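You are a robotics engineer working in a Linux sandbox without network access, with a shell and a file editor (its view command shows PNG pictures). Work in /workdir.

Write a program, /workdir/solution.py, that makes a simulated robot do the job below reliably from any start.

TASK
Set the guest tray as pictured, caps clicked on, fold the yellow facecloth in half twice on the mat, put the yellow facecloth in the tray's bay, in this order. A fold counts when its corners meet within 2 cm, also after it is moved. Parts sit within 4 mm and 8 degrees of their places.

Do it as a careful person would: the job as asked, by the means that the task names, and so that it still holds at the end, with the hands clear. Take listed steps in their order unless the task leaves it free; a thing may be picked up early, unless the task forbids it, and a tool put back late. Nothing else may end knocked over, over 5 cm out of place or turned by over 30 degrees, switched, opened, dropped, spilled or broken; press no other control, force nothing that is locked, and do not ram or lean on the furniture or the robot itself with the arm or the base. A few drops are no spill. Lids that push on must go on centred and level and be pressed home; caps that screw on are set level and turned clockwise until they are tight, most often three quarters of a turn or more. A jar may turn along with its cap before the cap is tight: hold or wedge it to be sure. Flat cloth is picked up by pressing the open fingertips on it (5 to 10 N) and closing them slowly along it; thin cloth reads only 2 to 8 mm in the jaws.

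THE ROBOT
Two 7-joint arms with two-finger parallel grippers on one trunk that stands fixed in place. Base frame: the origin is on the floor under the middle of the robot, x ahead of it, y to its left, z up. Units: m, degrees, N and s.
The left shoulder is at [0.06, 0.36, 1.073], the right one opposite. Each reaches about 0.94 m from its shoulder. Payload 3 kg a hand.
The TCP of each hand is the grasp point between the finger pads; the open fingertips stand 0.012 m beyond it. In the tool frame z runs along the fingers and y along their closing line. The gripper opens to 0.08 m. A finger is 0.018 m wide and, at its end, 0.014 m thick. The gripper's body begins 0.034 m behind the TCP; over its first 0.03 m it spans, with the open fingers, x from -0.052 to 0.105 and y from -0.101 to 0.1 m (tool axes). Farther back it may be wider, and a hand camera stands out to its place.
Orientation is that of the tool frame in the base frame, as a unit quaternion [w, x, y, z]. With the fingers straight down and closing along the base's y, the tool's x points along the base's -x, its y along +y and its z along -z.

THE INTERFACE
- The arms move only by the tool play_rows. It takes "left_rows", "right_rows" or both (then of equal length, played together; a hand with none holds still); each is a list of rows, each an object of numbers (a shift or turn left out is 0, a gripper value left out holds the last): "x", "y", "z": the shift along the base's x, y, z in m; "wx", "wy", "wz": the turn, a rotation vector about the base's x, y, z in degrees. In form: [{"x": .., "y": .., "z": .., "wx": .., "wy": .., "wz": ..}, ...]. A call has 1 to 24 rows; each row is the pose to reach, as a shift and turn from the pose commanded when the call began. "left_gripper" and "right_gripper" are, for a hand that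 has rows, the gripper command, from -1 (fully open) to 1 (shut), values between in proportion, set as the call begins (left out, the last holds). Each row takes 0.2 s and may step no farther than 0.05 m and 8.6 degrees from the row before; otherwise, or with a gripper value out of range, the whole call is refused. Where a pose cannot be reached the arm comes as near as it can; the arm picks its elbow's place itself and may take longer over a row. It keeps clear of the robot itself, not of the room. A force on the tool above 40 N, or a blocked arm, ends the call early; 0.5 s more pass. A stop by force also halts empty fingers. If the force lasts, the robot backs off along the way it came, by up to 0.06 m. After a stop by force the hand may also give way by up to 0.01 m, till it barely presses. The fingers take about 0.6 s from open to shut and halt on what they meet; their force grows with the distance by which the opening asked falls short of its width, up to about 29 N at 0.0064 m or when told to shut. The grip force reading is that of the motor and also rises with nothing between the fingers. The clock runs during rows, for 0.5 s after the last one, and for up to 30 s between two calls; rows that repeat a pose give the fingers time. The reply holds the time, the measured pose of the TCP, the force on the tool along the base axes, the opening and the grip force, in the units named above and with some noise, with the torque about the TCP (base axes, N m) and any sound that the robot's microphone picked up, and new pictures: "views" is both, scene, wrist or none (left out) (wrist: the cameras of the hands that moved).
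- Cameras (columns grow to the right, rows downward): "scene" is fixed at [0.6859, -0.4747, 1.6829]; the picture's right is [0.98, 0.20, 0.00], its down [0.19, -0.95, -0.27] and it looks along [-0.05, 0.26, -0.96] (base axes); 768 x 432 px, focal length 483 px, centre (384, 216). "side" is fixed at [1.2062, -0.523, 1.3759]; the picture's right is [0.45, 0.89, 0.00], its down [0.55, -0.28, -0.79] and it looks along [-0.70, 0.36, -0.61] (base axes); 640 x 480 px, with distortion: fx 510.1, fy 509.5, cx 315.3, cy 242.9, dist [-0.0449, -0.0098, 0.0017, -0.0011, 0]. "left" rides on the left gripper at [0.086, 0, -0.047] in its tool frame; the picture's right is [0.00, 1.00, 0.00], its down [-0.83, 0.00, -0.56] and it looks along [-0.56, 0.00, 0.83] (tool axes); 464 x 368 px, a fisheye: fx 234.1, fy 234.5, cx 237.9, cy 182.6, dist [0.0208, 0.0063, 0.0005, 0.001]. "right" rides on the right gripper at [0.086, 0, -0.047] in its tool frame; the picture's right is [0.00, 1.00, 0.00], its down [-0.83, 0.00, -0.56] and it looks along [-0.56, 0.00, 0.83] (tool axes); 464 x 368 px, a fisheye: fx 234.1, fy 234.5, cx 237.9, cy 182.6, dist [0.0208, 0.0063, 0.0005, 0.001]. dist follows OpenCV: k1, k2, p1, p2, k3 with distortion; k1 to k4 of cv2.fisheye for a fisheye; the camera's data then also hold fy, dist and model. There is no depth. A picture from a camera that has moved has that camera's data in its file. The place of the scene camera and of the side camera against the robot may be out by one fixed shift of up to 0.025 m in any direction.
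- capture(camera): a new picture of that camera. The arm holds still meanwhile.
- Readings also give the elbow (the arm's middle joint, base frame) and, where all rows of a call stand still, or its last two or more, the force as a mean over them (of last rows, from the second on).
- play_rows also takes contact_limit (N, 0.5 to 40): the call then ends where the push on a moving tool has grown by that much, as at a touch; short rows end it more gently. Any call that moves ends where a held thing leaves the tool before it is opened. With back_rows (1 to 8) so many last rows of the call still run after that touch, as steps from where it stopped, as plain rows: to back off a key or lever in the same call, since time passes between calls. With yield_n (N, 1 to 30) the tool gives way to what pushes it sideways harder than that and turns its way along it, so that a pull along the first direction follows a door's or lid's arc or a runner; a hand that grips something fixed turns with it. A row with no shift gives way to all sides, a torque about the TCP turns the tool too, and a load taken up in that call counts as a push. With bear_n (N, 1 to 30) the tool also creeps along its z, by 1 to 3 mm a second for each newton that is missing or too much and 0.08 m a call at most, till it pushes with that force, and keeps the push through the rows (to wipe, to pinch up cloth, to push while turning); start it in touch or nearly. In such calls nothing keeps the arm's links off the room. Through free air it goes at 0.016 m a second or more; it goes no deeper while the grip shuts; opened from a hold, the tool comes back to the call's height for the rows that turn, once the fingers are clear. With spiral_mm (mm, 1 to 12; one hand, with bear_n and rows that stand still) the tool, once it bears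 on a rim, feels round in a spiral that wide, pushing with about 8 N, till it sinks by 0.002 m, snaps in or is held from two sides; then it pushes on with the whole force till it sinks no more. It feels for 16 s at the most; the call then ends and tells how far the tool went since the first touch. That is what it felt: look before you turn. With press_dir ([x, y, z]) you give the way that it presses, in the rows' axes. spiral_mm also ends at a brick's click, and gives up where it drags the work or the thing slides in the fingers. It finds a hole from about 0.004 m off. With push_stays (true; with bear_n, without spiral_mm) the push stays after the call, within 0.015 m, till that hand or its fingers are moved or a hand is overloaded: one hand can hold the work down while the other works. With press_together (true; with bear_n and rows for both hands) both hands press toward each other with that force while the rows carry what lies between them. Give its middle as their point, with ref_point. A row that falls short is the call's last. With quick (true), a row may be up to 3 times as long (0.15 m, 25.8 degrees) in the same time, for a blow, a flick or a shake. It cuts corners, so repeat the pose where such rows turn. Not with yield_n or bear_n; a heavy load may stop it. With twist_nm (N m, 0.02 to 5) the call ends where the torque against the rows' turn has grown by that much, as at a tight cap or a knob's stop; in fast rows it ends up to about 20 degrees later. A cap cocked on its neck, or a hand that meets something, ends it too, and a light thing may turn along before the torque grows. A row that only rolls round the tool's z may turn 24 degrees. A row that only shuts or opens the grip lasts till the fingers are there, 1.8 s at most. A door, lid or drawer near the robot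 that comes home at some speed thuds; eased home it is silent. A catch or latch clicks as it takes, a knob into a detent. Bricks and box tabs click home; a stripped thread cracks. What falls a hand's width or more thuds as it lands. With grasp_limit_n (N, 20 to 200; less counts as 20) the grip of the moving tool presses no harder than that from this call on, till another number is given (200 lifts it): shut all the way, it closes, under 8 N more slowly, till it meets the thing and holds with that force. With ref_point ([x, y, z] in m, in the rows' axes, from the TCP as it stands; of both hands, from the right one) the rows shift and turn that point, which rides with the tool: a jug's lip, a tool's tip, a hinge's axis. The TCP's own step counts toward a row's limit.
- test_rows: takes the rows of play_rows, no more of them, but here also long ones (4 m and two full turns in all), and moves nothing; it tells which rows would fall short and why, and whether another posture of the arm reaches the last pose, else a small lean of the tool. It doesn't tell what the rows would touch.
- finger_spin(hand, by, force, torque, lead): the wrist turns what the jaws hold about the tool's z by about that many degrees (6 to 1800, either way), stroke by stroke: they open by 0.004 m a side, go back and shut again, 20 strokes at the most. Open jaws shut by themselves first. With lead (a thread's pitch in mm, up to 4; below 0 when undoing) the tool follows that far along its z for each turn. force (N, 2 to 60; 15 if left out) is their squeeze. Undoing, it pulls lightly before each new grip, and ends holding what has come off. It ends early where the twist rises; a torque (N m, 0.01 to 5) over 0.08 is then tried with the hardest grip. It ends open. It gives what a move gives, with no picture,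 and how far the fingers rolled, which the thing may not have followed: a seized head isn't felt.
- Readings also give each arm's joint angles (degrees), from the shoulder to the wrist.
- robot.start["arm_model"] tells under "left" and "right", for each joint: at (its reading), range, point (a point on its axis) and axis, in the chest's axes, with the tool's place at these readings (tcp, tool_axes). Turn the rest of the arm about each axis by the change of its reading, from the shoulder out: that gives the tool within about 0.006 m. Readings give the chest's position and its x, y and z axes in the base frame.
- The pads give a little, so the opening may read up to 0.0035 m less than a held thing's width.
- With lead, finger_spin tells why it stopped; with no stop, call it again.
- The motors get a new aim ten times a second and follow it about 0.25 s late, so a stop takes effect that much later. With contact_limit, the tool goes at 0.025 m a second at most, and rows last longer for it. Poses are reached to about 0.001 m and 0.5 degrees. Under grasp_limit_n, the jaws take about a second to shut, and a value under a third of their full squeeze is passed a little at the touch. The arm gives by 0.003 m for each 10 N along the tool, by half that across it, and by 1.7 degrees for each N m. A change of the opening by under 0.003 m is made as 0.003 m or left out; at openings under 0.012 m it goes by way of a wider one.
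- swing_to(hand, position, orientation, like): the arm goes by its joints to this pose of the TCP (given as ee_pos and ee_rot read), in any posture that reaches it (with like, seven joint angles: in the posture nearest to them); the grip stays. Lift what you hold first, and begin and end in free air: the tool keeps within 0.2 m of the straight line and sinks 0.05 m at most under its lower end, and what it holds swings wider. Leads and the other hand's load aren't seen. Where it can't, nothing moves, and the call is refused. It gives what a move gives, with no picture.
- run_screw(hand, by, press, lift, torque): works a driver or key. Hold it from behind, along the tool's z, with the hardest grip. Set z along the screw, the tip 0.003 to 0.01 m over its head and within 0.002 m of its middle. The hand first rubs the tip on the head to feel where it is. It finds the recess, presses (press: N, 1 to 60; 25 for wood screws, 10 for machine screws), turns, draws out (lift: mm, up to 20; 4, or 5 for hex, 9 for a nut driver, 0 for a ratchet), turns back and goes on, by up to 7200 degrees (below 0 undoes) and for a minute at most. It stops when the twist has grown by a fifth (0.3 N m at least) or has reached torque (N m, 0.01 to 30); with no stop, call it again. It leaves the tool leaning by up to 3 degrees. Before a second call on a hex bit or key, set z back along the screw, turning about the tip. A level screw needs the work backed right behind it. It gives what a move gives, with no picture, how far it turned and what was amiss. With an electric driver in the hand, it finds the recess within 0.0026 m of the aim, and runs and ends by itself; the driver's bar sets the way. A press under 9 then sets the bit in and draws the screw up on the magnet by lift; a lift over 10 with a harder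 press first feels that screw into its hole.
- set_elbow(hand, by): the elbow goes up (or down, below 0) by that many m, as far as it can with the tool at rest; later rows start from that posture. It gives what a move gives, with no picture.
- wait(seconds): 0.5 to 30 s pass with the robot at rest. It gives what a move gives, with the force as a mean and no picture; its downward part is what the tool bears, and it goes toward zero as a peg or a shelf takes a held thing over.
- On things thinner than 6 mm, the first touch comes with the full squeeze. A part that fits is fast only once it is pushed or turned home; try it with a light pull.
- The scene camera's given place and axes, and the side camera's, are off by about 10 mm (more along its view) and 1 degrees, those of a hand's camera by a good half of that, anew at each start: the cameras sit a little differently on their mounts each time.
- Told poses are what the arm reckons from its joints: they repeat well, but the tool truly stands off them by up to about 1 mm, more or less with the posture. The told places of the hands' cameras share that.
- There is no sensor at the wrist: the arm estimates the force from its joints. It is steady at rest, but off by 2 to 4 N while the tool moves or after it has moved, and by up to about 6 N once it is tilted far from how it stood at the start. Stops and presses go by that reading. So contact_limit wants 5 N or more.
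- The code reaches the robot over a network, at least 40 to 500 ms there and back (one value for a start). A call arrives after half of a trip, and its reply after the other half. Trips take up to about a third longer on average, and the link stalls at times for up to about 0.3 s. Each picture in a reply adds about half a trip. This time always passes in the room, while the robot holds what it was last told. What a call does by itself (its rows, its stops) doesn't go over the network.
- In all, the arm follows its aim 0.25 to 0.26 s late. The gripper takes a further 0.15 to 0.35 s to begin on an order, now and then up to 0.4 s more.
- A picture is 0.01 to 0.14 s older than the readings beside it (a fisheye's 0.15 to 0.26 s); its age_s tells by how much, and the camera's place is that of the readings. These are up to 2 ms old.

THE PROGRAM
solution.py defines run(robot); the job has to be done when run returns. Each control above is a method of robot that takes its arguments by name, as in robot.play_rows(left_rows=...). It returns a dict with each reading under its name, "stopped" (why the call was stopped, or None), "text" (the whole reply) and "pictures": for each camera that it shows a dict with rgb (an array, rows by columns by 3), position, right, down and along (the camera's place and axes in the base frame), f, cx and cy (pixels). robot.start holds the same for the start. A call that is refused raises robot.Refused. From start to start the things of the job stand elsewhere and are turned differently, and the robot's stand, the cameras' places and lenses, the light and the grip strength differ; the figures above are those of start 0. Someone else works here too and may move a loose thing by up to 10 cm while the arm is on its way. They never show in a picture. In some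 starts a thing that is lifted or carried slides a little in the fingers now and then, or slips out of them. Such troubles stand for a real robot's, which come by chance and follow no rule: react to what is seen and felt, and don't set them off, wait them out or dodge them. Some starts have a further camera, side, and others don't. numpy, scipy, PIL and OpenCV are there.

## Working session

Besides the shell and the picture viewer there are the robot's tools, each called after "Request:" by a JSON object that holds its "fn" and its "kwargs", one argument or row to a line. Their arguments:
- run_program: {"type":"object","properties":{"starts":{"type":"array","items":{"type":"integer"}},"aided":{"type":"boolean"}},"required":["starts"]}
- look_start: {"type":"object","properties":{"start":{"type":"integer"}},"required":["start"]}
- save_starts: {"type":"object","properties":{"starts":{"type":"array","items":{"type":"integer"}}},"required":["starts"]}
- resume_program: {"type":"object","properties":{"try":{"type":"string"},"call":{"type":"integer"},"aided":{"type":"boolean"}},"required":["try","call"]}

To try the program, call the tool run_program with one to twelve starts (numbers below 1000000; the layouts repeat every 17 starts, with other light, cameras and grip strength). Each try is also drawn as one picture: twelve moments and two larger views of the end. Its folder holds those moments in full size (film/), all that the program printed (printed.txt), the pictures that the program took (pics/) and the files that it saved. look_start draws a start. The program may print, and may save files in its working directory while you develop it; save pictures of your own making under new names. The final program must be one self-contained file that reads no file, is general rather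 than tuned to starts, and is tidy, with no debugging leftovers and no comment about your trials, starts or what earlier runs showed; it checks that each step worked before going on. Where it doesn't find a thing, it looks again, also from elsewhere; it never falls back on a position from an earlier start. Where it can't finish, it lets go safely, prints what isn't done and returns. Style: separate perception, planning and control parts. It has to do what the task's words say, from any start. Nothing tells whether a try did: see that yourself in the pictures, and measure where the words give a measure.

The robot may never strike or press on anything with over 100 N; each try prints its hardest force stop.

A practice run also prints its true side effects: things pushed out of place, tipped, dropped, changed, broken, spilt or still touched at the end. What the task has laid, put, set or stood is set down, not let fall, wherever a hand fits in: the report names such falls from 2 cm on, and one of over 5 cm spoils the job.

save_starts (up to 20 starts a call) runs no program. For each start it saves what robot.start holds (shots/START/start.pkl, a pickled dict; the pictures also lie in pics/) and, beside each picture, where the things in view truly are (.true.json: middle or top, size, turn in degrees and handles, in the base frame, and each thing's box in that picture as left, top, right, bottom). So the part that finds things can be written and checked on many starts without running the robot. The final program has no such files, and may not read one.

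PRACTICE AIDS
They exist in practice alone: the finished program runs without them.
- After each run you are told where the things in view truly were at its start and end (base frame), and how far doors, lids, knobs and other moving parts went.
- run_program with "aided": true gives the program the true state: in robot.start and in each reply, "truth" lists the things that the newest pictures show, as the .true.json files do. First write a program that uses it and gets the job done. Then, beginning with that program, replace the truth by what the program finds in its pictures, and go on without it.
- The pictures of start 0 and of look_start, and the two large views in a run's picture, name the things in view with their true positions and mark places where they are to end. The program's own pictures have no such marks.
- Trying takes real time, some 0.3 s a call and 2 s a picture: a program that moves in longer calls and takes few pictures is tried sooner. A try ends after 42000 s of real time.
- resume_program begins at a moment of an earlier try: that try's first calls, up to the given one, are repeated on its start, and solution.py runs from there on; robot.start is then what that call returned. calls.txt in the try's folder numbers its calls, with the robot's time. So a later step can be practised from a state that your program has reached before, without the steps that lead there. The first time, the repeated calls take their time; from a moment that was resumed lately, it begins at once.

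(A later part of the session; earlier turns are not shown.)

```bash
cd /workdir && cat src/c_find.py
```

```text
# ======================================================================================
# Perception: the mat, the tray and the parts
# ======================================================================================

ON_TABLE, ANYHOW = (0.01, 0.01, 0, 0, 0, 0.2), (0.02, 0.02, 0.02, 0.4, 0.4, 0.4)
UPRIGHT, OVERTURNED = 8, 158
MOUTH, HOLLOW = {CAP: 0.0, POT: POT.height}, 0.33
SHOWS_ABOVE = {BOTTLE: 0.05, CAP: 0.004, POT: 0.015, LID: 0.007, DISH: 0.0, REST: 0.011, SOAP: 0.004}
SHARE_IN_PLACE = {BOTTLE: 0.5, CAP: 0.5, POT: 0.4, LID: 0.18, DISH: 0.45, REST: 0.4, SOAP: 0.5}
LEEWAY = {BOTTLE: 0.004, CAP: 0.004, POT: 0.004, LID: 0.004, DISH: 0.003, REST: 0.003, SOAP: 0.0025}
BENCH_CHART = Chart((TABLE_END, TABLE_FRONT - 0.02), (0.68, 0.2), 0.002)
WORK_AREA = resample(rectangle(0.43, 0.198, 0.01, (0.25, -0.012)), 0.02)
MAT_CHART = Chart((-0.28, -0.28), (0.4, 0.24), 0.006)


def find_bench(views):
    """Roughly where the mat lies with the tray beside it, from pictures placed in the base frame."""
    chart = Chart((0.0, -0.8), (1.3, 0.8), 0.01)
    green, wood = (np.max([chart.of(view, view.likeness(colour), TABLE_HEIGHT) for view in views], axis=0)
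                   for colour in ("mat", "wood"))
    tray_middle = TRAY_BESIDE_MAT + [np.mean(TRAY_ENDS), 0]

    def mat_weights(x, y):
        distance = box_distance(x, y, MAT_HALF)
        return contrast((distance < 0) & (distance > -0.07), (distance > 0) & (distance < 0.04))

    def tray_weights(x, y):
        distance = box_distance(x - tray_middle[0], y - tray_middle[1], (0.17, TRAY_HALF_WIDTH))
        return contrast(distance < 0, (distance > 0) & (distance < 0.03))

    layers = [(green, mat_weights), (wood, tray_weights)]
    score, xy, yaw = chart.matches(layers, 0.6, np.arange(-180, 180, 3), 1, 0.1)[0]
    return Frame.level(*xy, TABLE_HEIGHT, yaw) if score > 0.6 else None


def mat_outline(view):
    """The mat's upper edge, or its lower one where the camera sees its side."""
    edge = resample(rectangle(*MAT_HALF, MAT_TOP), 0.004)
    outward = np.sign(edge[:, :2]) * np.isclose(np.abs(edge[:, :2]), MAT_HALF)
    edge[np.sum((view.frame.xy - edge[:, :2]) * outward, axis=1) > 0, 2] = 0
    return edge


def calibrate(views, bench, reaches, mount=None):
    """Fit the mat's place and the hand camera's mount to pictures of the mat's edge."""
    mount = mount or Frame.of_step(np.zeros(6))

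    def frames(values):
        return bench @ Frame.level(values[0], values[1], 0, values[2]), mount @ Frame.of_step(values[3:])

    def trace(values, reach):
        for view in views:
            view.place(*frames(values))
        return [trace_edge(view, view.likeness("mat"), mat_outline(view), reach) for view in views]

    def project(values, k, points):
        views[k].place(*frames(values))
        return views[k].project(points)

    values, _ = fit_edges(trace, project, (0.03, 0.03, 3, 0.01, 0.01, 0.02, 0.02, 0.02, 0.02), reaches)
    shares = [clear[view.shows(edge)].mean() for view, (edge, *_, clear) in zip(views, trace(values, 1.5))]
    return *frames(values), float(np.mean(shares))


def true_up(mount, landmarks):
    """Correct a camera's mount so that each landmark is seen on one spot from all sides.

    A landmark is a list of sightings, each the camera's frame and the point at which it was seen.
    """
    spread = np.repeat([0.002, 0.005], 3)

    def misses(values):
        scatter = []
        for sightings in landmarks:
            spots = []
            for camera, point in sightings:
                moved = camera @ Frame.of_step(values * spread)
                ray = moved.axes @ camera.local(point)
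                spots.append(moved.xy + ray[:2] * (point[2] - moved.origin[2]) / ray[2])
            scatter.append(np.ravel(spots - np.mean(spots, axis=0)) / 0.0003)
        return np.concatenate([values, *scatter])

    landmarks = [sightings for sightings in landmarks
                 if len(sightings) > 1 and np.ptp([point for _, point in sightings], axis=0).max() < 0.007]
    return mount @ Frame.of_step(optimize.least_squares(misses, np.zeros(6)).x * spread)


def fit_lines(views, image, lines, frame, spread, reaches, ridge=False):
    """Fit a thing's frame to pictures, shifting and turning it along the bench's axes.

    image(view) is what to trace, and lines(view, frame) lists the thing's closed lines and which points count.
    """
    def moved(values):
        step = Frame.of_step(values)
        return Frame(frame.origin + step.origin, step.axes @ frame.axes)

    def trace(values, reach):
        placed, traced = moved(values), []
        for view in views:
            pieces = []
            for loop, counts in lines(view, placed):
                _, *edge = trace_edge(view, image(view), placed(loop), reach, ridge)
                pieces.append([column[counts] for column in (loop, *edge)])
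            traced.append([np.concatenate(column) for column in zip(*pieces)])
        return traced

    values, share = fit_edges(trace, lambda trial, k, points: views[k].project(moved(trial)(points)),
                              spread, reaches, 0.0 if ridge else 1.1)
    return moved(values), share


def outlines(view, shape, frame, above=-1.0):
    """The outline of a shape in a picture, in the shape's own frame, and where it shows the shape's colour."""
    hulls = []
    for rings in shape.solids:
        points = np.vstack(rings)
        pixels = view.project(frame(points)).astype(np.float32)
        order = cv2.convexHull(pixels, returnPoints=False).ravel()
        hulls.append((resample(points[order], 2.0, pixels[order]), pixels[order]))
    lines = []
    for loop, own in hulls:
        counts = loop[:, 2] > above
        if shape.label:
            counts &= (loop[:, 2] < shape.label[0]) | (loop[:, 2] > shape.label[1])
        for other in (hull for _, hull in hulls if hull is not own):
            counts &= [cv2.pointPolygonTest(other, tuple(pixel), True) < -1 for pixel in view.project(frame(loop))]
        lines.append((loop, counts))
    return lines


def fit_part(views, part, frame, spread=ON_TABLE, reaches=(6, 3, 2), above=-1.0):
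    """Refine where a part is. Returns its frame and the share of its outline that fits."""
    if part.shape is DISH:
        rim = [(DISH_RIM, np.ones(len(DISH_RIM), bool))]
        return fit_lines(views, lambda view: view.white_ridges, lambda *_: rim, frame, spread, reaches, ridge=True)
    if part.shape.is_round and frame.tilt < UPRIGHT:
        spread = (*spread[:5], 0)
    return fit_lines(views, lambda view: view.likeness(part.colour), lambda view, placed: outlines(view, part.shape, placed, above),
                     frame, spread, reaches)


def patches(views, part, chart, z, count, masks=(0,)):
    """The patches at a height that look most like the part from above, as (score, xy, yaw); masked pixels are left out."""
    shape = part.shape

    def weights(x, y):
        distance = np.hypot(x, y) - shape.radius if shape.is_round else box_distance(x, y, shape.half)
        band = (distance > 0.002) & (distance < 0.008)
        if shape.hollow:
            return contrast((distance < 0) & (distance > -0.004), band | (np.abs(distance + 0.009) < 0.003))
        return contrast(distance < 0, band)

    images = [view.likeness(part.colour) if part.colour else np.clip(view.white_ridges, 0, 1) for view in views]
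    seen = np.mean([chart.of(view, image * (1 - mask), z) for view, image, mask in zip(views, images, masks)], axis=0)
    return chart.matches([(seen, weights)], shape.radius + 0.012, [0] if shape.is_round else np.arange(0, 180, 10), count, shape.half[1])


def search_part(view, part, support):
    """Places in a picture where the part may stand, as (share that fits, frame), the best first.

    support(xy) is the height of what it would stand on.
    """
    fits = [fit_part([view], part, Frame.level(*xy, support(xy), yaw))
            for score, xy, yaw in patches([view], part, BENCH_CHART, min(part.shape.height, 0.062), 3) if score > 0.15]
    return sorted(((share, frame) for frame, share in fits), key=lambda entry: -entry[0])


def postures(shape, point, yaw):
    """Frames in which a shape may have come to rest with a patch of its colour at that point."""
    turns = [(yaw, 0, 0)] + [turn for tilt in (-55, -22, 22, 55) for turn in ((yaw, tilt, 0), (yaw, 0, tilt))]
    if shape.is_round:
        turns += [(way, 90, 0) for way in range(0, 360, 20)]
    heights = (0.01, 0.064) if shape.label else (shape.height * (1 if shape is DISH else 0.5),)
    return [Frame(point - height * axes[:, 2], axes) for axes in Rotation.from_euler("ZYX", turns, degrees=True).as_matrix()
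            for height in heights]


def hollowness(views, part, frame, z):
    """How uneven a round part's end face at that height looks; undecided if it faces no camera."""
    outward = frame.axes[:, 2] * (1 if z else -1)
    sights = [view.frame.origin - frame([0, 0, z]) for view in views]
    facing = [sight @ outward / length(sight) for sight in sights]
    if max(facing) < 0.25:
        return HOLLOW
    view = views[int(np.argmax(facing))]
    pixels = view.project(frame(np.vstack([circle(share * part.shape.radius, z) for share in (0.15, 0.35, 0.55, 0.7)])))
    return np.ptp(np.percentile(view.sample(view.light, pixels, 0), [8, 92]))


def overturned(frame, shape):
    return frame @ Frame.of_step([0, 0, shape.height, 0, np.pi, 0])


def mouth_put_right(views, part, frame):
    """A cap or a pot has the same outline either way round: tell its open end by the hollow."""
    mouth, other = (hollowness(views, part, frame, z) for z in (MOUTH[part.shape], part.shape.height - MOUTH[part.shape]))
    NOTE("mouth", part.name, mouth, other)
    return frame if mouth >= other else overturned(frame, part.shape)


def search_tumbled(views, part, near, masks):
    """The frame of a part that lies anyhow near a spot, from pictures of several sides, and the share that fits."""
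    chart = Chart(near - 0.08, near + 0.08, 0.002)
    _, xy, yaw, z = max(((*patches(views, part, chart, z, 1, masks)[0], z) for z in np.arange(0.01, 0.09, 0.005)),
                        key=lambda patch: patch[0])
    fits = [fit_part(views, part, frame, ANYHOW, (10, 6, 4)) for frame in postures(part.shape, np.array([*xy, z]), yaw)]
    fits = [fit_part(views, part, frame, ANYHOW, (4, 3, 2, 2)) for frame, _ in sorted(fits, key=lambda fit: -fit[1])[:5]]
    frame, share = max(fits, key=lambda fit: fit[1])
    if part.shape in MOUTH:
        frame = mouth_put_right(views, part, frame)
    if part.shape.is_round:
        frame = Frame(frame.origin, Rotation.from_euler("ZY", [heading(frame.axes[:, 2]), frame.tilt], degrees=True).as_matrix())
    return frame, share


def fit_tray(view, frame, hidden=None):
    """Refine where the tray is. Returns its frame and the share of its rims in sight that fits."""
    def rims(_, placed):
        return [(rim, view.shows(placed(rim)) & (hidden is None or view.sample(hidden, view.project(placed(rim)), 1) == 0))
                for rim in TRAY_RIMS]

    return fit_lines([view], lambda _: view.ridges, rims, frame, (0.01, 0.01, 0, 0, 0, 0.05), (5, 3, 2), ridge=True)


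def search_tray(view, support):
    """The tray's likeliest frame in a picture that shows most of it, and the share that fits."""
    chart = Chart((-0.35, -0.25), (0.75, 0.3), 0.003)

    def rims(x, y):
        walls = np.abs(box_distance(np.abs(x) - 0.085, y, (0.085, TRAY_HALF_WIDTH))) < 0.003
        return contrast(walls, np.zeros_like(walls))

    def body(x, y):
        distance = box_distance(x, y, (0.172, TRAY_HALF_WIDTH))
        return contrast(distance < 0, (distance > 0.004) & (distance < 0.02))

    wood = view.likeness("wood")
    layers = [(chart.of(view, wood, TRAY_WALL), body), (chart.of(view, np.clip(view.ridges, 0, 1) * wood, TRAY_WALL), rims)]
    fits = []
    for _, middle, yaw in chart.matches(layers, 0.22, np.arange(-40, 41, 2), 2, 0.02):
        xy = middle - 0.085 * direction(yaw)
        fits.append(fit_tray(view, Frame.level(*xy, support(middle), yaw)))
    return max(fits, key=lambda fit: fit[1])


def silhouette(view, points):
    """The pixels that the hull of these points covers."""
    mask = np.zeros(view.light.shape, np.uint8)
    cv2.fillConvexPoly(mask, cv2.convexHull(np.round(view.project(points)).astype(np.int32)), 1)
    return mask


def cloth_mask(view):
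    """The pixels of the cloth, with its white stripes. Strong light pales it, but never to the tint of wood."""
    redness, yellowness = np.moveaxis(view.chroma - view.grey, 2, 0)
    paled = (redness > -0.07) & (yellowness > np.maximum(0.28 + 2.3 * redness, 0.36))
    yellow = (view.likeness("yellow") > 0.78) | paled
    if yellow.any():
        yellow &= view.light > np.percentile(view.light[yellow], 70) - 0.8
    yellow = cv2.morphologyEx(yellow.astype(np.uint8), cv2.MORPH_OPEN, disc(2))
    count, labels, stats, _ = cv2.connectedComponentsWithStats(cv2.morphologyEx(yellow, cv2.MORPH_CLOSE, disc(9)))
    return labels == 1 + np.argmax(stats[1:, cv2.CC_STAT_AREA]) if count > 1 else labels > 0


def disc(radius):
    return cv2.getStructuringElement(cv2.MORPH_ELLIPSE, (2 * radius + 1,) * 2)


class Scene:
    """What is known of the bench: the tray, the loose and the placed parts, and what else is in the way."""

    def __init__(self):
        self.tray = None
        self.loose = {}
        self.placed = {}
        self.close_ups = {}
        self.cloth = np.zeros((0, 3))
        self.clutter = np.zeros((0, 3))

    @staticmethod
    def ground(xy):
        return MAT_TOP * (box_distance(*np.transpose(xy), MAT_HALF) < 0)

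    def over_tray(self, xy, margin=0.0):
        x, y, _ = self.tray.local(with_height(xy, 0)).T
        return box_distance(x - np.mean(TRAY_ENDS), y, (0.17, TRAY_HALF_WIDTH)) < margin

    def support(self, xy):
        """The height of the table, the mat or the tray's floor there."""
        return np.where(self.over_tray(xy), TRAY_FLOOR - self.tray.local(with_height(xy, 0)).T[2], self.ground(xy))

    def place_of(self, part):
        """Where a part belongs: in its holder, or squarely on the part that bears it."""
        if part.base in self.placed:
            return self.tray @ self.placed[part.base] @ Frame.level(0, 0, part.place[2] - part.base.place[2], 0)
        return self.tray @ Frame.level(*part.place, 0)

    def frames(self):
        return {**self.loose, **{part: self.tray @ frame for part, frame in self.placed.items()}}

    def expect_tray(self, xy, yaw):
        """Stand the tray on its feet there, with what lies in it; with one end on the mat it slopes a little."""
        riders = {part: self.tray.inverse() @ frame for part, frame in self.loose.items() if self.over_tray(frame.xy)}
        near, far = (self.ground(xy + x * direction(yaw)) for x in TRAY_FEET)
        slope = (far - near) / (TRAY_FEET[1] - TRAY_FEET[0])
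        self.tray = Frame.level(*xy, near - slope * TRAY_FEET[0], yaw) @ Frame.of_step([0, 0, 0, 0, -slope, 0])
        self.loose.update({part: self.tray @ frame for part, frame in riders.items()})

    def covered(self, view, colour=None):
        """The pixels that show the known parts, or those of one colour."""
        mask = np.zeros(view.light.shape, np.uint8)
        for part, frame in self.frames().items():
            if colour in (None, part.colour):
                mask |= silhouette(view, frame(part.shape.skin))
        return mask

    def misleading(self, view, part):
        """The pixels in which something else may be taken for the part."""
        mask = 1 - silhouette(view, WORK_AREA)
        if part.colour in (None, "cream"):
            return mask | self.covered(view) | cloth_mask(view)
        return mask | self.covered(view, part.colour)

    def see_tray(self, view):
        """Update the tray from a picture; tells whether it was found."""
        frame, share = fit_tray(view, self.tray, self.covered(view)) if self.tray else (None, 0.0)
        if share < 0.6:
            frame, share = max((frame, share), search_tray(view, self.ground), key=lambda fit: fit[1])
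        NOTE("tray share", share)
        if share >= 0.45:
            self.expect_tray(frame.xy, frame.yaw)
        return share >= 0.45

    def tray_stays(self, view):
        """Whether a close picture shows the tray where it is thought to be."""
        frame, share = fit_tray(view, self.tray, self.covered(view))
        NOTE("tray stays", share, frame(TRAY_HOLDERS) - self.tray(TRAY_HOLDERS))
        return share > 0.25 and length(frame(TRAY_HOLDERS) - self.tray(TRAY_HOLDERS)) < 0.004

    def see_placed(self, view, part, lenience=0.0):
        """Update a part that should be in its place; tells whether it is. If it is seen beside that, it is loose again."""
        place = self.place_of(part)
        frame, share = fit_part([view], part, place, above=SHOWS_ABOVE[part.shape])
        error = place.inverse() @ frame
        NOTE("see_placed", part.name, share, error.xy, error.yaw)
        if share < SHARE_IN_PLACE[part.shape]:
            return False
        self.forget(part)
        if length(error.xy) < LEEWAY[part.shape] + lenience and abs(error.yaw) < 5:
            self.placed[part] = self.tray.inverse() @ frame
        else:
            self.loose[part] = frame
        return part in self.placed

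    def forget(self, part):
        for known in (self.loose, self.placed, self.close_ups):
            known.pop(part, None)

    def loosen(self, part):
        """Count a part as loose where it stands. Returns its frame."""
        self.loose[part] = self.frames()[part]
        self.placed.pop(part, None)
        return self.loose[part]

    def see_cloth(self, view):
        """Update the area that the cloth covers; tells whether it was found."""
        xy = MAT_CHART.xy[MAT_CHART.of(view, cloth_mask(view), 0.015) > 0.5]
        self.cloth = np.column_stack([xy, np.full(len(xy), 0.05)])
        return len(xy) * MAT_CHART.cell ** 2 > 0.008

    def _is_other_part(self, view, part, frame):
        """Whether a match lies on a taller part that is known to be there."""
        middle = tuple(view.project(frame([0, 0, part.shape.height])))
        return any(cv2.pointPolygonTest(cv2.convexHull(view.project(place(other.shape.skin)).astype(np.float32)),
                                        middle, False) > 0
                   for other, place in self.frames().items()
                   if other is not part and other.shape.height > 1.5 * part.shape.height and other.colour == part.colour)

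    def _find(self, view, part):
        """The part's best match in a picture, as (share that fits, frame), or None."""
        if part in self.loose and view.shows(self.loose[part].origin):
            frame, share = fit_part([view], part, self.loose[part])
            if share >= 0.75 * part.shape.sure and length(frame.xy - self.loose[part].xy) < (0.008 if share >= part.shape.sure else 0.004):
                return share, frame
        matches = [(share, frame) for share, frame in search_part(view, part, self.support)
                   if share >= part.shape.sure and not self._is_other_part(view, part, frame)]
        return matches[0] if matches else None

    def survey(self, views):
        """Find all parts that are not placed anew, each from the picture that shows it best."""
        self.loose = {}
        for part in KIT:
            matches = [(share - 0.5 * length(frame.xy - view.frame.xy), frame) for view in views
                       if part not in self.placed and (match := self._find(view, part)) for share, frame in [match]]
            if matches:
                self.loose[part] = max(matches, key=lambda match: match[0])[1]
        self.clutter = np.vstack([self._clutter(view, views) for view in views])

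    def see_part(self, view, part):
        """Update a loose part from a picture; tells whether it was found."""
        match = self._find(view, part)
        if match:
            self.loose[part] = match[1]
        return match is not None

    def suspects(self, views, part):
        """Spots where something like the part shows, the likeliest first."""
        spots = [self.loose.pop(part).xy] if part in self.loose else []
        found = [patch for view in views for z in (0.02, 0.045)
                 for patch in patches([view], part, BENCH_CHART, z, 3, [self.misleading(view, part)])]
        for score, xy, _ in sorted(found, key=lambda patch: -patch[0]):
            if score > 0.15 and all(length(xy - spot) > 0.06 for spot in spots):
                spots.append(xy)
        return spots

    def see_tumbled(self, views, part, near):
        """Update a part that may lie anyhow near a spot; tells whether it was found."""
        frame, share = search_tumbled(views, part, near, [self.misleading(view, part) for view in views])
        NOTE("M tumbled", part.name, round(share, 2), frame.origin.round(3), round(frame.tilt))
        middle = frame([0, 0, part.shape.height / 2])
        standing = Frame.level(*middle[:2], self.support(middle[:2]), frame.yaw)
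        if not UPRIGHT < frame.tilt < OVERTURNED and abs(standing.local(middle)[2] - part.shape.height / 2) < 0.003:
            frame = fit_part(views, part, standing)[0] if frame.tilt < 90 else overturned(standing, part.shape)
        if share >= 0.95 * part.shape.sure and -0.004 < frame(part.shape.skin)[:, 2].min() < 0.06:
            self.loose[part], self.close_ups[part] = frame, views
        return part in self.loose

    def see_anew(self, view, part):
        """Update a tumbled part that a picture belies, from that picture and the ones it was found in; tells whether they agree."""
        views, near = self.close_ups.get(part), self.loose[part].xy
        self.forget(part)
        return bool(views) and self.see_tumbled([*views, view], part, near) and self.see_part(view, part)

    def see_changes(self, view):
        """Update the loose parts that have plainly been moved."""
        for part in self.loose:
            match = self._find(view, part)
            if match and match[0] > max(0.85, part.shape.sure) and length(match[1].xy - self.loose[part].xy) > 0.008:
                NOTE("moved", part.name, match[0], self.loose[part].xy, match[1].xy)
                self.loose[part] = match[1]

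    def _clutter(self, view, views):
        """Points on the edges of unknown things, for the cells that this picture sees most steeply."""
        known = silhouette(view, self.tray(np.vstack(TRAY_RIMS + [TRAY_RIMS[k] * [1, 1, 0] for k in (0, 1)])))
        for part, frame in self.loose.items():
            known |= silhouette(view, frame(part.shape.skin))
        smooth = cv2.GaussianBlur(view.light, (0, 0), 0.8)
        edges = np.hypot(cv2.Sobel(smooth, -1, 1, 0), cv2.Sobel(smooth, -1, 0, 1)) > 0.42
        chart = BENCH_CHART.of(view, edges & (cv2.dilate(known, disc(6)) == 0), 0.015) > 0.5
        chart = cv2.morphologyEx(cv2.morphologyEx(chart.astype(np.uint8), cv2.MORPH_CLOSE, disc(6)), cv2.MORPH_OPEN, disc(3))
        xy = BENCH_CHART.xy[chart > 0]
        steepest = np.argmin([np.linalg.norm(xy - other.frame.xy, axis=1) for other in views], axis=0) == views.index(view)
        xy = xy[steepest & (xy[:, 0] > MAT_HALF[0] + 0.03) & (xy[:, 1] > TABLE_FRONT + 0.015) & (xy[:, 1] < 0.16)]
        return np.vstack([np.column_stack([xy[::3], np.full(len(xy[::3]), z)]) for z in (0.008, 0.022)])
```

```bash
cd /workdir && cat rp.py && echo ------- && cat exp/rep.py && echo ------- && cat exp/drop2.py && echo ------- && cat cn.py && echo ------ && cat ed.py && echo ----- && cat pp.py && diff -rq src /tmp/src053
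```

```text
"replay helpers for final-build runs"
from off import *
import json
from PIL import Image
class Run:
    def __init__(s,name):
        s.d='/workdir/runs/'+name; s.k=int(name.split('start')[1])
        s.ns=sorted(int(f.split('/')[-1].split('_')[0]) for f in glob.glob(s.d+'/pics/*_right.png'))
        b=true_bench(s.k); views=[View(s.pic(n),b) for n in s.ns[1:7]]
        s.grey=np.median([v.grey for v in views],axis=0)
        for v in views: v.grey=s.grey
        s.bench,s.mount,share=calibrate(views,b,(45,30,20,12,6,3,2,2),None)
        st=pickle.load(open(f'/workdir/shots/{s.k%17}/start.pkl','rb'))
        chest=Frame(np.array(st['chest position']),np.array(st['chest axes']).T); s.arm=Arm(s.bench.local(chest(st['arm_model']['right']['point'][0])))
    def pic(s,n):
        f=glob.glob(s.d+'/pics/%03d_right.png'%n)[0]
        d=json.load(open(f[:-3]+'json')); d['rgb']=np.array(Image.open(f).convert('RGB')); return d
    def view(s,n): return View(s.pic(n),s.bench,s.mount,s.grey)
P_={p.name:p for p in KIT}
-------
def run(robot):
    R=pickle.load(open('/workdir/v/r129.pkl','rb'))
    if 'arm_model' not in robot.start: robot.start['arm_model']=pickle.load(open('/workdir/shots/0/start.pkl','rb'))['arm_model']
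    rig=Rig(robot); HOOK(rig)
    rig.bench=Frame(*R['b']); rig.mounts[HAND]=Frame(*R['m']); rig.greys[HAND]=R['g']
    w=Worker(rig); s=w.scene; s.expect_tray(*R['t'])
    for p in KIT[:9]: s.placed[p]=Frame.level(*p.place,0)
    for p in KIT[10:]: s.loose[p]=Frame(*R['p'][p.name])
    t=TraySetter(w); rest=KIT[9]; w.find(rest,np.array([.32,-.14]))
    for k in range(4):
        if rest not in s.placed and (m:=t.moves_for(rest)): t.make(m[0])
-------
G['stop']='tray'
import traceback,dev
_go=Worker.go; _find=Worker.find
def truth_of(part,near):
    R=G['R']; b=G['rig'].bench
    t=min(R.caps,key=lambda x:np.linalg.norm(b.local(x['centre'])[:2]-near)-(x.get('tilt',0)>20)) if part.name.endswith('cap') else R.truth[dev.TN.get(part.name,part.name)]
    return (b.local(t['centre'])*1000).round().astype(int).tolist(),t.get('tilt')
def go(self,goal,opening=None):
    if self.rig.reading['clock']>1500: raise Trouble('dev time; missing '+', '.join(p.name for p in KIT if p not in self.scene.placed))
    rng=G.setdefault('rng',np.random.default_rng(int(abs(self.rig.bench.origin[0])*1e7))); done=G.setdefault('done',set())
    if self.load and self.load[0] not in done:
        part=self.load[0]; done.add(part)
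        if rng.random()<(.15 if part.shape in (BOTTLE,CAP) else .4):
            w=self.arm.wound(goal); route=self.planner.route(self.pose,goal if w is None else w,self.rig.width(HAND),self.load)
            if len(route)>3:
                k=rng.integers(1,len(route)-1); self.rig.move(HAND,*route[:k],step=.028)
                log('> M INJECT',part.name,(self.pose[:3]*1000).round().astype(int).tolist())
                self.rig.move(HAND,*route[k:k+3],step=.028,opening=min(self.rig.width(HAND)+.012,.08)); self.rig.grip([HAND],0.08)
                return 'left the tool'
    return _go(self,goal,opening)
def find(self,part,near=None):
    r=_find(self,part,near); f=self.scene.loose.get(part)
    try: log('> M find',part.name,r and ((f([0,0,part.shape.height/2])*1000).round().astype(int).tolist(),round(f.tilt)),'true',*truth_of(part,f.xy if r else self.pose[:2] if near is None else near),'#%d'%G['R'].n)
    except Exception: log('> M find',part.name,r)
    return r
Worker.go=go; Worker.find=find
-------
"cn.py run pic... : call numbers of pictures"
import sys,glob
d='runs/'+sys.argv[1]; ns=sorted(int(f.split('/')[-1].split('_')[0]) for f in glob.glob(d+'/pics/*.png')); ns=[n for n in ns if n]
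cs=[l.split()[0] for l in open(d+'/calls.txt') if 'capture' in l]
print(len(ns),len(cs),[(n,cs[ns.index(int(n))]) for n in sys.argv[2:]])
------
def sub(f,*pairs):
    f='/workdir/src/'+f if '/' not in f else f
    s=open(f).read()
    for a,b in zip(pairs[::2],pairs[1::2]):
        assert a in s,(f,a); s=s.replace(a,b)
    open(f,'w').write(s)
def between(f,a,b,new):
    f='/workdir/src/'+f if '/' not in f else f
    s=open(f).read(); i=s.index(a); j=s.index(b,i+1) if b else len(s)
    open(f,'w').write(s[:i]+new+s[j:])
-----
"pp.py run_start n n n ... [scale]: montage of program pictures by call number"
import sys,glob,cv2,numpy as np
r,s=sys.argv[1].split('_'); d=f'runs/{int(r):03d}_start{s}/pics/'
ims=[]
for n in sys.argv[2:]:
    im=cv2.imread(glob.glob(d+'%03d_*.png'%int(n))[0]); im=cv2.resize(im,(400,317),interpolation=cv2.INTER_AREA); cv2.putText(im,n,(5,20),0,.7,(0,0,255),2); ims.append(im)
while len(ims)%3: ims.append(ims[0]*0)
cv2.imwrite('v/a.png',np.vstack([np.hstack(ims[i:i+3]) for i in range(0,len(ims),3)]))
Files src/a_base.py and /tmp/src053/a_base.py differ
Files src/c_find.py and /tmp/src053/c_find.py differ
Files src/g_worker.py and /tmp/src053/g_worker.py differ
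Files src/h_tray.py and /tmp/src053/h_tray.py differ
```

```bash
cd /workdir && for n in 20 25 28; do echo == $n; grep "^> M find\|^> M no\|^> seek" runs/057_start$n/log.txt | cut -c1-120 | tail -14; done; ls runs/057_start25/pics | tail -30 | tr '\n' ' '; cat a45.py
```

```text
== 20
> seek soap
> M find soap False true [304, -57, 25] 90 #488
> seek cotton pot
> M find cotton pot ([301, 6, 23], 0) true [300, 7, 23] 0 #507
> M no move soap
> seek soap
> seek soap
> seek soap
> M find soap False true [304, -57, 25] 90 #603
> M no move soap
> seek soap
> seek soap
> seek soap
> M find soap False true [304, -57, 25] 90 #672
== 25
> seek pot lid
> seek pot lid
> seek pot lid
> M find pot lid False true [260, -10, 9] 180 #479
> M no move pot lid
> seek pot lid
> seek pot lid
> seek pot lid
> M find pot lid False true [260, -10, 9] 180 #551
> M no move pot lid
> seek pot lid
> seek pot lid
> seek pot lid
> M find pot lid False true [260, -10, 9] 180 #623
== 28
> seek soap rest
> M find soap rest ([142, 34, 28], 35) true [143, 35, 22] 19 #496
> seek soap rest
> M find soap rest ([143, 34, 27], 31) true [143, 35, 22] 19 #510
> M no move soap rest
> seek soap rest
> M find soap rest ([142, 33, 27], 32) true [143, 35, 22] 19 #528
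> M no move cotton pot
> seek cotton pot
> M find cotton pot ([439, -78, 23], 0) true [440, -79, 23] 0 #670
> M no move orange cap
> seek orange cap
> M find orange cap ([301, 175, 13], 91) true [302, 175, 12] 90 #689
> M no move orange cap
653_right.json 653_right.png 655_right.json 655_right.png 657_right.json 657_right.png 660_right.json 660_right.png 662_right.json 662_right.png 664_right.json 664_right.png 666_right.json 666_right.png 668_right.json 668_right.png 670_right.json 670_right.png 672_right.json 672_right.png 674_right.json 674_right.png 678_right.json 678_right.png 680_right.json 680_right.png 682_right.json 682_right.png 694_right.json 694_right.png from rp import *
R=Run('053_start129'); s=Scene(); s.expect_tray(TRAY_ON_MAT.xy,0); s.see_tray(R.view(246))
pickle.dump(dict(b=(R.bench.origin,R.bench.axes),m=(R.mount.origin,R.mount.axes),g=R.grey,t=(s.tray.xy,s.tray.yaw),p={p.name:(f.origin,f.axes) for p,f in true_parts(129).items()}),open('/workdir/v/r129.pkl','wb'))
```

```bash
cd /workdir && for n in 19 20 25 28; do echo == $n; ls runs/057_start$n/pics/*.png | sed 's/.*\///; s/_.*//' | tr '\n' ' '; echo; done; grep -n "INJECT\|M find" runs/057_start28/log.txt | tail -14 | cut -c1-130; cat off.py | head -60
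```

```text
== 19
000 000 000 000 001 007 010 013 015 018 020 022 025 028 030 033 037 053 070 074 077 079 082 086 088 090 093 099 105 107 120 122 125 127 129 140 142 144 147 149 160 163 165 167 171 182 184 186 188 192 203 205 207 209 213 224 226 228 230 234 244 247 249 251 254 265 267 269 272 275 286 288 290 292 295 306 308 310 312 316 326 328 331 333 336 347 349 351 353 356 367 369 371 373 376 387 389 391 393 396 398 400 402 405 408 410 412 414 419 425 427 439 441 444 446 448 461 464 466 468 471 476 481 483 490 496 498 503 509 511 514 519 525 527 539 549 551 553 555 558 560 562 565 574 579 585 588 597 603 609 611 618 623 625 630 635 637 642 648 650 666 668 670 672 674 691 693 695 697 700 
== 20
000 000 000 000 001 003 004 005 006 014 017 019 022 024 027 029 031 034 036 039 041 061 078 081 096 098 100 103 116 120 122 125 127 130 133 135 137 149 151 153 156 158 168 170 173 175 177 189 191 193 195 198 203 209 211 217 223 225 231 236 238 245 250 252 259 267 269 274 281 283 288 295 297 302 309 311 314 316 318 320 323 328 332 338 345 347 357 363 368 370 382 384 386 388 390 392 395 397 399 401 403 405 407 409 411 414 416 418 421 423 425 427 429 432 434 436 439 441 444 447 449 451 453 455 457 459 461 464 466 468 474 476 478 480 482 484 486 488 491 493 496 499 501 503 505 507 510 512 514 516 518 520 522 524 527 529 531 533 535 537 539 541 543 545 557 559 561 563 565 570 575 577 582 589 591 593 595 597 599 601 603 605 608 610 612 616 618 620 622 624 627 629 631 634 636 638 641 643 645 648 650 652 654 656 658 660 662 664 666 668 670 672 674 676 678 682 684 686 689 691 693 695 697 700 702 704 706 708 710 712 714 716 718 720 723 725 727 729 731 733 745 
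== 25
000 000 000 000 001 006 008 011 013 016 018 021 023 025 028 031 034 050 065 069 072 074 077 083 086 088 090 104 107 109 112 114 126 128 131 133 136 142 148 150 157 163 165 172 177 179 192 194 196 198 201 206 213 215 221 227 229 235 241 243 249 255 257 263 269 272 281 287 289 295 297 308 310 312 314 317 322 327 329 336 341 343 348 355 357 368 371 373 375 378 380 382 385 388 390 392 394 396 398 400 403 405 408 410 412 414 416 418 421 423 425 428 431 433 436 438 440 442 444 446 448 450 454 456 458 461 463 465 467 469 471 473 475 479 481 483 485 487 489 491 493 496 498 500 504 506 508 511 513 515 517 519 521 523 525 529 531 533 536 538 540 542 544 546 548 550 554 556 558 560 562 564 566 568 571 573 575 578 580 583 586 588 590 592 594 596 598 600 603 605 607 610 613 615 617 619 621 623 625 628 630 632 634 636 638 640 642 646 648 650 653 655 657 660 662 664 666 668 670 672 674 678 680 682 694 
== 28
000 000 000 000 001 007 010 012 015 017 020 022 024 027 029 032 034 051 066 070 073 075 078 082 084 086 089 095 102 105 112 118 120 127 133 135 141 146 149 161 163 166 168 171 179 186 188 200 202 205 207 209 218 220 222 224 228 233 240 242 247 254 256 267 269 272 274 278 280 282 284 286 288 290 294 297 303 309 311 324 326 328 330 333 343 345 347 349 352 354 356 358 361 364 366 368 380 391 403 405 408 410 412 414 417 420 425 427 429 432 435 437 439 442 445 448 452 454 456 459 463 465 467 469 472 477 481 483 486 489 492 494 496 498 501 504 506 509 511 514 517 521 523 525 528 531 534 536 538 541 544 546 548 550 553 557 561 563 565 568 570 572 574 576 579 581 583 585 595 604 613 622 632 641 650 659 669 678 687 696 706 715 717 719 721 723 725 727 729 732 734 736 738 741 744 747 749 
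828:> M find soap rest ([142, 33, 28], 35) true [143, 35, 22] 19 #380
853:> M find soap rest ([142, 34, 27], 31) true [143, 35, 22] 19 #392
881:> M find soap rest ([142, 33, 26], 32) true [143, 35, 22] 19 #406
906:> M find soap rest ([142, 33, 26], 33) true [143, 35, 22] 19 #418
938:> M find soap rest ([143, 33, 28], 31) true [143, 35, 22] 19 #434
963:> M find soap rest ([142, 33, 27], 32) true [143, 35, 22] 19 #446
988:> M find soap rest ([142, 33, 26], 33) true [143, 35, 22] 19 #458
1016:> M find soap rest ([143, 33, 28], 31) true [143, 35, 22] 19 #472
1041:> M find soap rest ([142, 33, 26], 32) true [143, 35, 22] 19 #484
1066:> M find soap rest ([142, 34, 28], 35) true [143, 35, 22] 19 #496
1094:> M find soap rest ([143, 34, 27], 31) true [143, 35, 22] 19 #510
1130:> M find soap rest ([142, 33, 27], 32) true [143, 35, 22] 19 #528
1429:> M find cotton pot ([439, -78, 23], 0) true [440, -79, 23] 0 #670
1468:> M find orange cap ([301, 175, 13], 91) true [302, 175, 12] 90 #689
"offline helpers"
import glob,pickle,numpy as np,cv2,importlib,sys
import lib; from lib import *
def load(run,tag=None,camera='right'):
    out=[]
    for f in sorted(glob.glob(f'runs/{run}/d/*.pkl')):
        d=pickle.load(open(f,'rb'))
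        if d['camera']==camera and (tag is None or d['tag']==tag): d['n']=int(f.split('/')[-1][:-4]); out.append(d)
    return out
def true_bench(k):
    import tr; m=tr.truth(k%17)['mat']; return Frame.level(*m['top'][:2],.74,m['yaw'])
def ortho(v,xr,yr,z,res=.0005,img=None,frame=None):
    X,Y=np.meshgrid(np.arange(xr[0],xr[1],res),np.arange(yr[1],yr[0],-res)); P=np.stack([X,Y,X*0+z],-1)
    if frame is not None: P=frame(P)
    uv=v.project(P).astype(np.float32); return cv2.remap(v.rgb if img is None else img,uv[...,0],uv[...,1],cv2.INTER_CUBIC)
def tile(ims,cols,name='v/a.png',labels=None):
    H=max(i.shape[0] for i in ims); W=max(i.shape[1] for i in ims); out=np.zeros((H*-(-len(ims)//cols),W*cols,3),np.uint8)
    for k,i in enumerate(ims):
        if i.dtype!=np.uint8: i=np.clip(i*255,0,255).astype(np.uint8)
        if i.ndim==2: i=np.dstack([i]*3)
        i=i.copy()
        if labels: cv2.putText(i,str(labels[k]),(3,12),0,.42,(0,0,0),3); cv2.putText(i,str(labels[k]),(3,12),0,.42,(255,255,0),1)
        out[k//cols*H:k//cols*H+i.shape[0],k%cols*W:k%cols*W+i.shape[1]]=i
    cv2.imwrite(name,out[:,:,::-1])
NAMES={'teal bottle':'shampoo bottle','pink bottle':'lotion bottle','cream bottle':'shower gel bottle','orange bottle':'bath oil bottle','soap':'guest soap'}
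def true_parts(k):
    import json; b=true_bench(k); out={}
    for c in('scene','side'):
        T=json.load(open(f'/workdir/shots/{k%17}/pics/000_{c}.true.json'))['things']; caps=[x for x in T if x['name']=='bottle cap']
        for p in KIT:
            if p.shape is CAP: t=[caps[KIT.index(p)-4]] if len(caps)==4 else []
            else: t=[x for x in T if x['name']==NAMES.get(p.name,p.name)]
            if t: out.setdefault(p,Frame.level(*b.local(t[0]['centre'])[:2],0,t[0]['yaw']-b.yaw))
    return out
np.set_printoptions(suppress=True,precision=2,linewidth=200)

def view_of(d):
    m=d['mounts'].get(d['camera']); return View(d['picture'],Frame(*d['bench']),m and Frame(*m),d['greys'].get(d['camera']))
def cap(run,n):
    d=pickle.load(open(glob.glob(f'/workdir/runs/{run}/d/{n:03d}.pkl')[0],'rb')); d['n']=n; return d
lib.NOTE=lambda *a:None
```

```bash
cd /workdir && rm -rf /tmp/src057 && cp -r src /tmp/src057 && ./py pp.py 57_28 326 328 330 333 343 254 && cp v/a.png v/b.png && ./py pp.py 57_20 382 384 386 388 390 392 && cat lib.py | head -20; for n in 20 25 28; do ls runs/057_start$n/d | tr '\n' ' ' | sed 's/.pkl//g' | cut -c1-1200; echo; done
```

```text
"""Set the guest tray, fold the facecloth twice on the mat and lay it in the tray's bay.

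Everything is reckoned in the bench frame: its origin is on the table top under the middle
of the mat, x runs toward the tray, y toward the instruction board and z up. A hand's pose
is the vector (x, y, z, yaw, pitch, roll) in metres and degrees. At yaw 0 the jaws close
along y and the hand camera looks toward +x; pitch leans the fingers toward the yaw.
"""
from collections import defaultdict
from contextlib import suppress
from dataclasses import dataclass
from functools import cached_property
from itertools import cycle, product

import cv2
import numpy as np
from scipy import ndimage, optimize
from scipy.spatial.transform import Rotation


# ======================================================================================
001 003 004 005 006 012 014 016 018 020 022 024 026 028 030 032 034 048 060 063 074 076 078 080 091 094 096 098 100 103 105 107 109 119 121 123 125 127 136 138 140 142 144 154 156 158 160 162 167 172 174 180 185 187 192 197 199 205 210 212 218 225 227 232 238 240 245 251 253 258 264 266 269 271 273 275 277 282 286 291 298 300 309 315 320 322 333 335 337 339 341 343 345 347 349 351 353 355 357 359 361 364 366 368 370 372 374 376 378 381 383 385 388 390 392 395 397 399 401 403 405 407 409 412 414 416 421 423 425 427 429 431 433 435 438 440 442 445 447 449 451 453 456 458 460 462 464 466 468 470 472 474 476 478 480 482 484 486 488 490 501 503 505 507 509 514 519 521 526 532 534 536 538 540 542 544 546 548 551 553 555 558 560 562 564 566 569 571 573 576 578 580 583 585 587 589 591 593 595 597 599 601 603 605 607 609 611 613 615 617 619 622 624 626 629 631 633 635 637 640 642 644 646 648 650 652 654 656 658 660 662 664 666 668 670 672 684 

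001 005 007 009 011 013 015 017 019 021 023 025 027 039 050 053 055 057 059 064 066 068 070 082 084 086 088 090 100 102 104 106 109 114 119 121 127 132 134 140 145 147 158 160 162 164 166 171 177 179 184 190 192 197 203 205 210 216 218 223 229 231 240 245 247 253 255 265 267 269 271 273 278 283 285 291 296 298 303 309 311 322 324 326 328 331 333 335 338 340 342 344 346 348 350 352 355 357 359 361 363 365 367 369 372 374 376 379 381 383 386 388 390 392 394 396 398 400 403 405 407 410 412 414 416 418 420 422 424 427 429 431 433 435 437 439 441 444 446 448 451 453 455 458 460 462 464 466 468 470 472 475 477 479 482 484 486 488 490 492 494 496 499 501 503 505 507 509 511 513 516 518 520 523 525 527 530 532 534 536 538 540 542 544 547 549 551 554 556 558 560 562 564 566 568 571 573 575 577 579 581 583 585 588 590 592 595 597 599 602 604 606 608 610 612 614 616 619 621 623 635 

001 006 008 010 012 014 016 018 020 022 024 026 028 040 051 054 056 058 060 063 065 067 069 074 080 082 088 093 095 101 106 108 113 118 120 131 133 135 137 140 147 153 155 166 168 170 172 174 182 184 186 188 191 196 202 204 209 215 217 227 229 232 234 237 239 241 243 245 247 249 252 255 261 266 268 280 282 284 286 289 298 300 302 304 307 309 311 313 315 318 320 322 333 344 355 357 360 362 364 366 369 372 376 378 380 383 386 388 390 392 395 398 402 404 406 409 412 414 416 418 421 426 430 432 434 437 440 442 444 446 449 452 454 456 458 461 464 468 470 472 475 478 480 482 484 487 490 492 494 496 499 502 506 508 510 513 515 517 519 521 524 526 528 530 539 548 557 566 575 584 593 602 611 620 629 638 647 656 658 660 662 664 666 668 670 673 675 677 679 681 684 687 689 
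```

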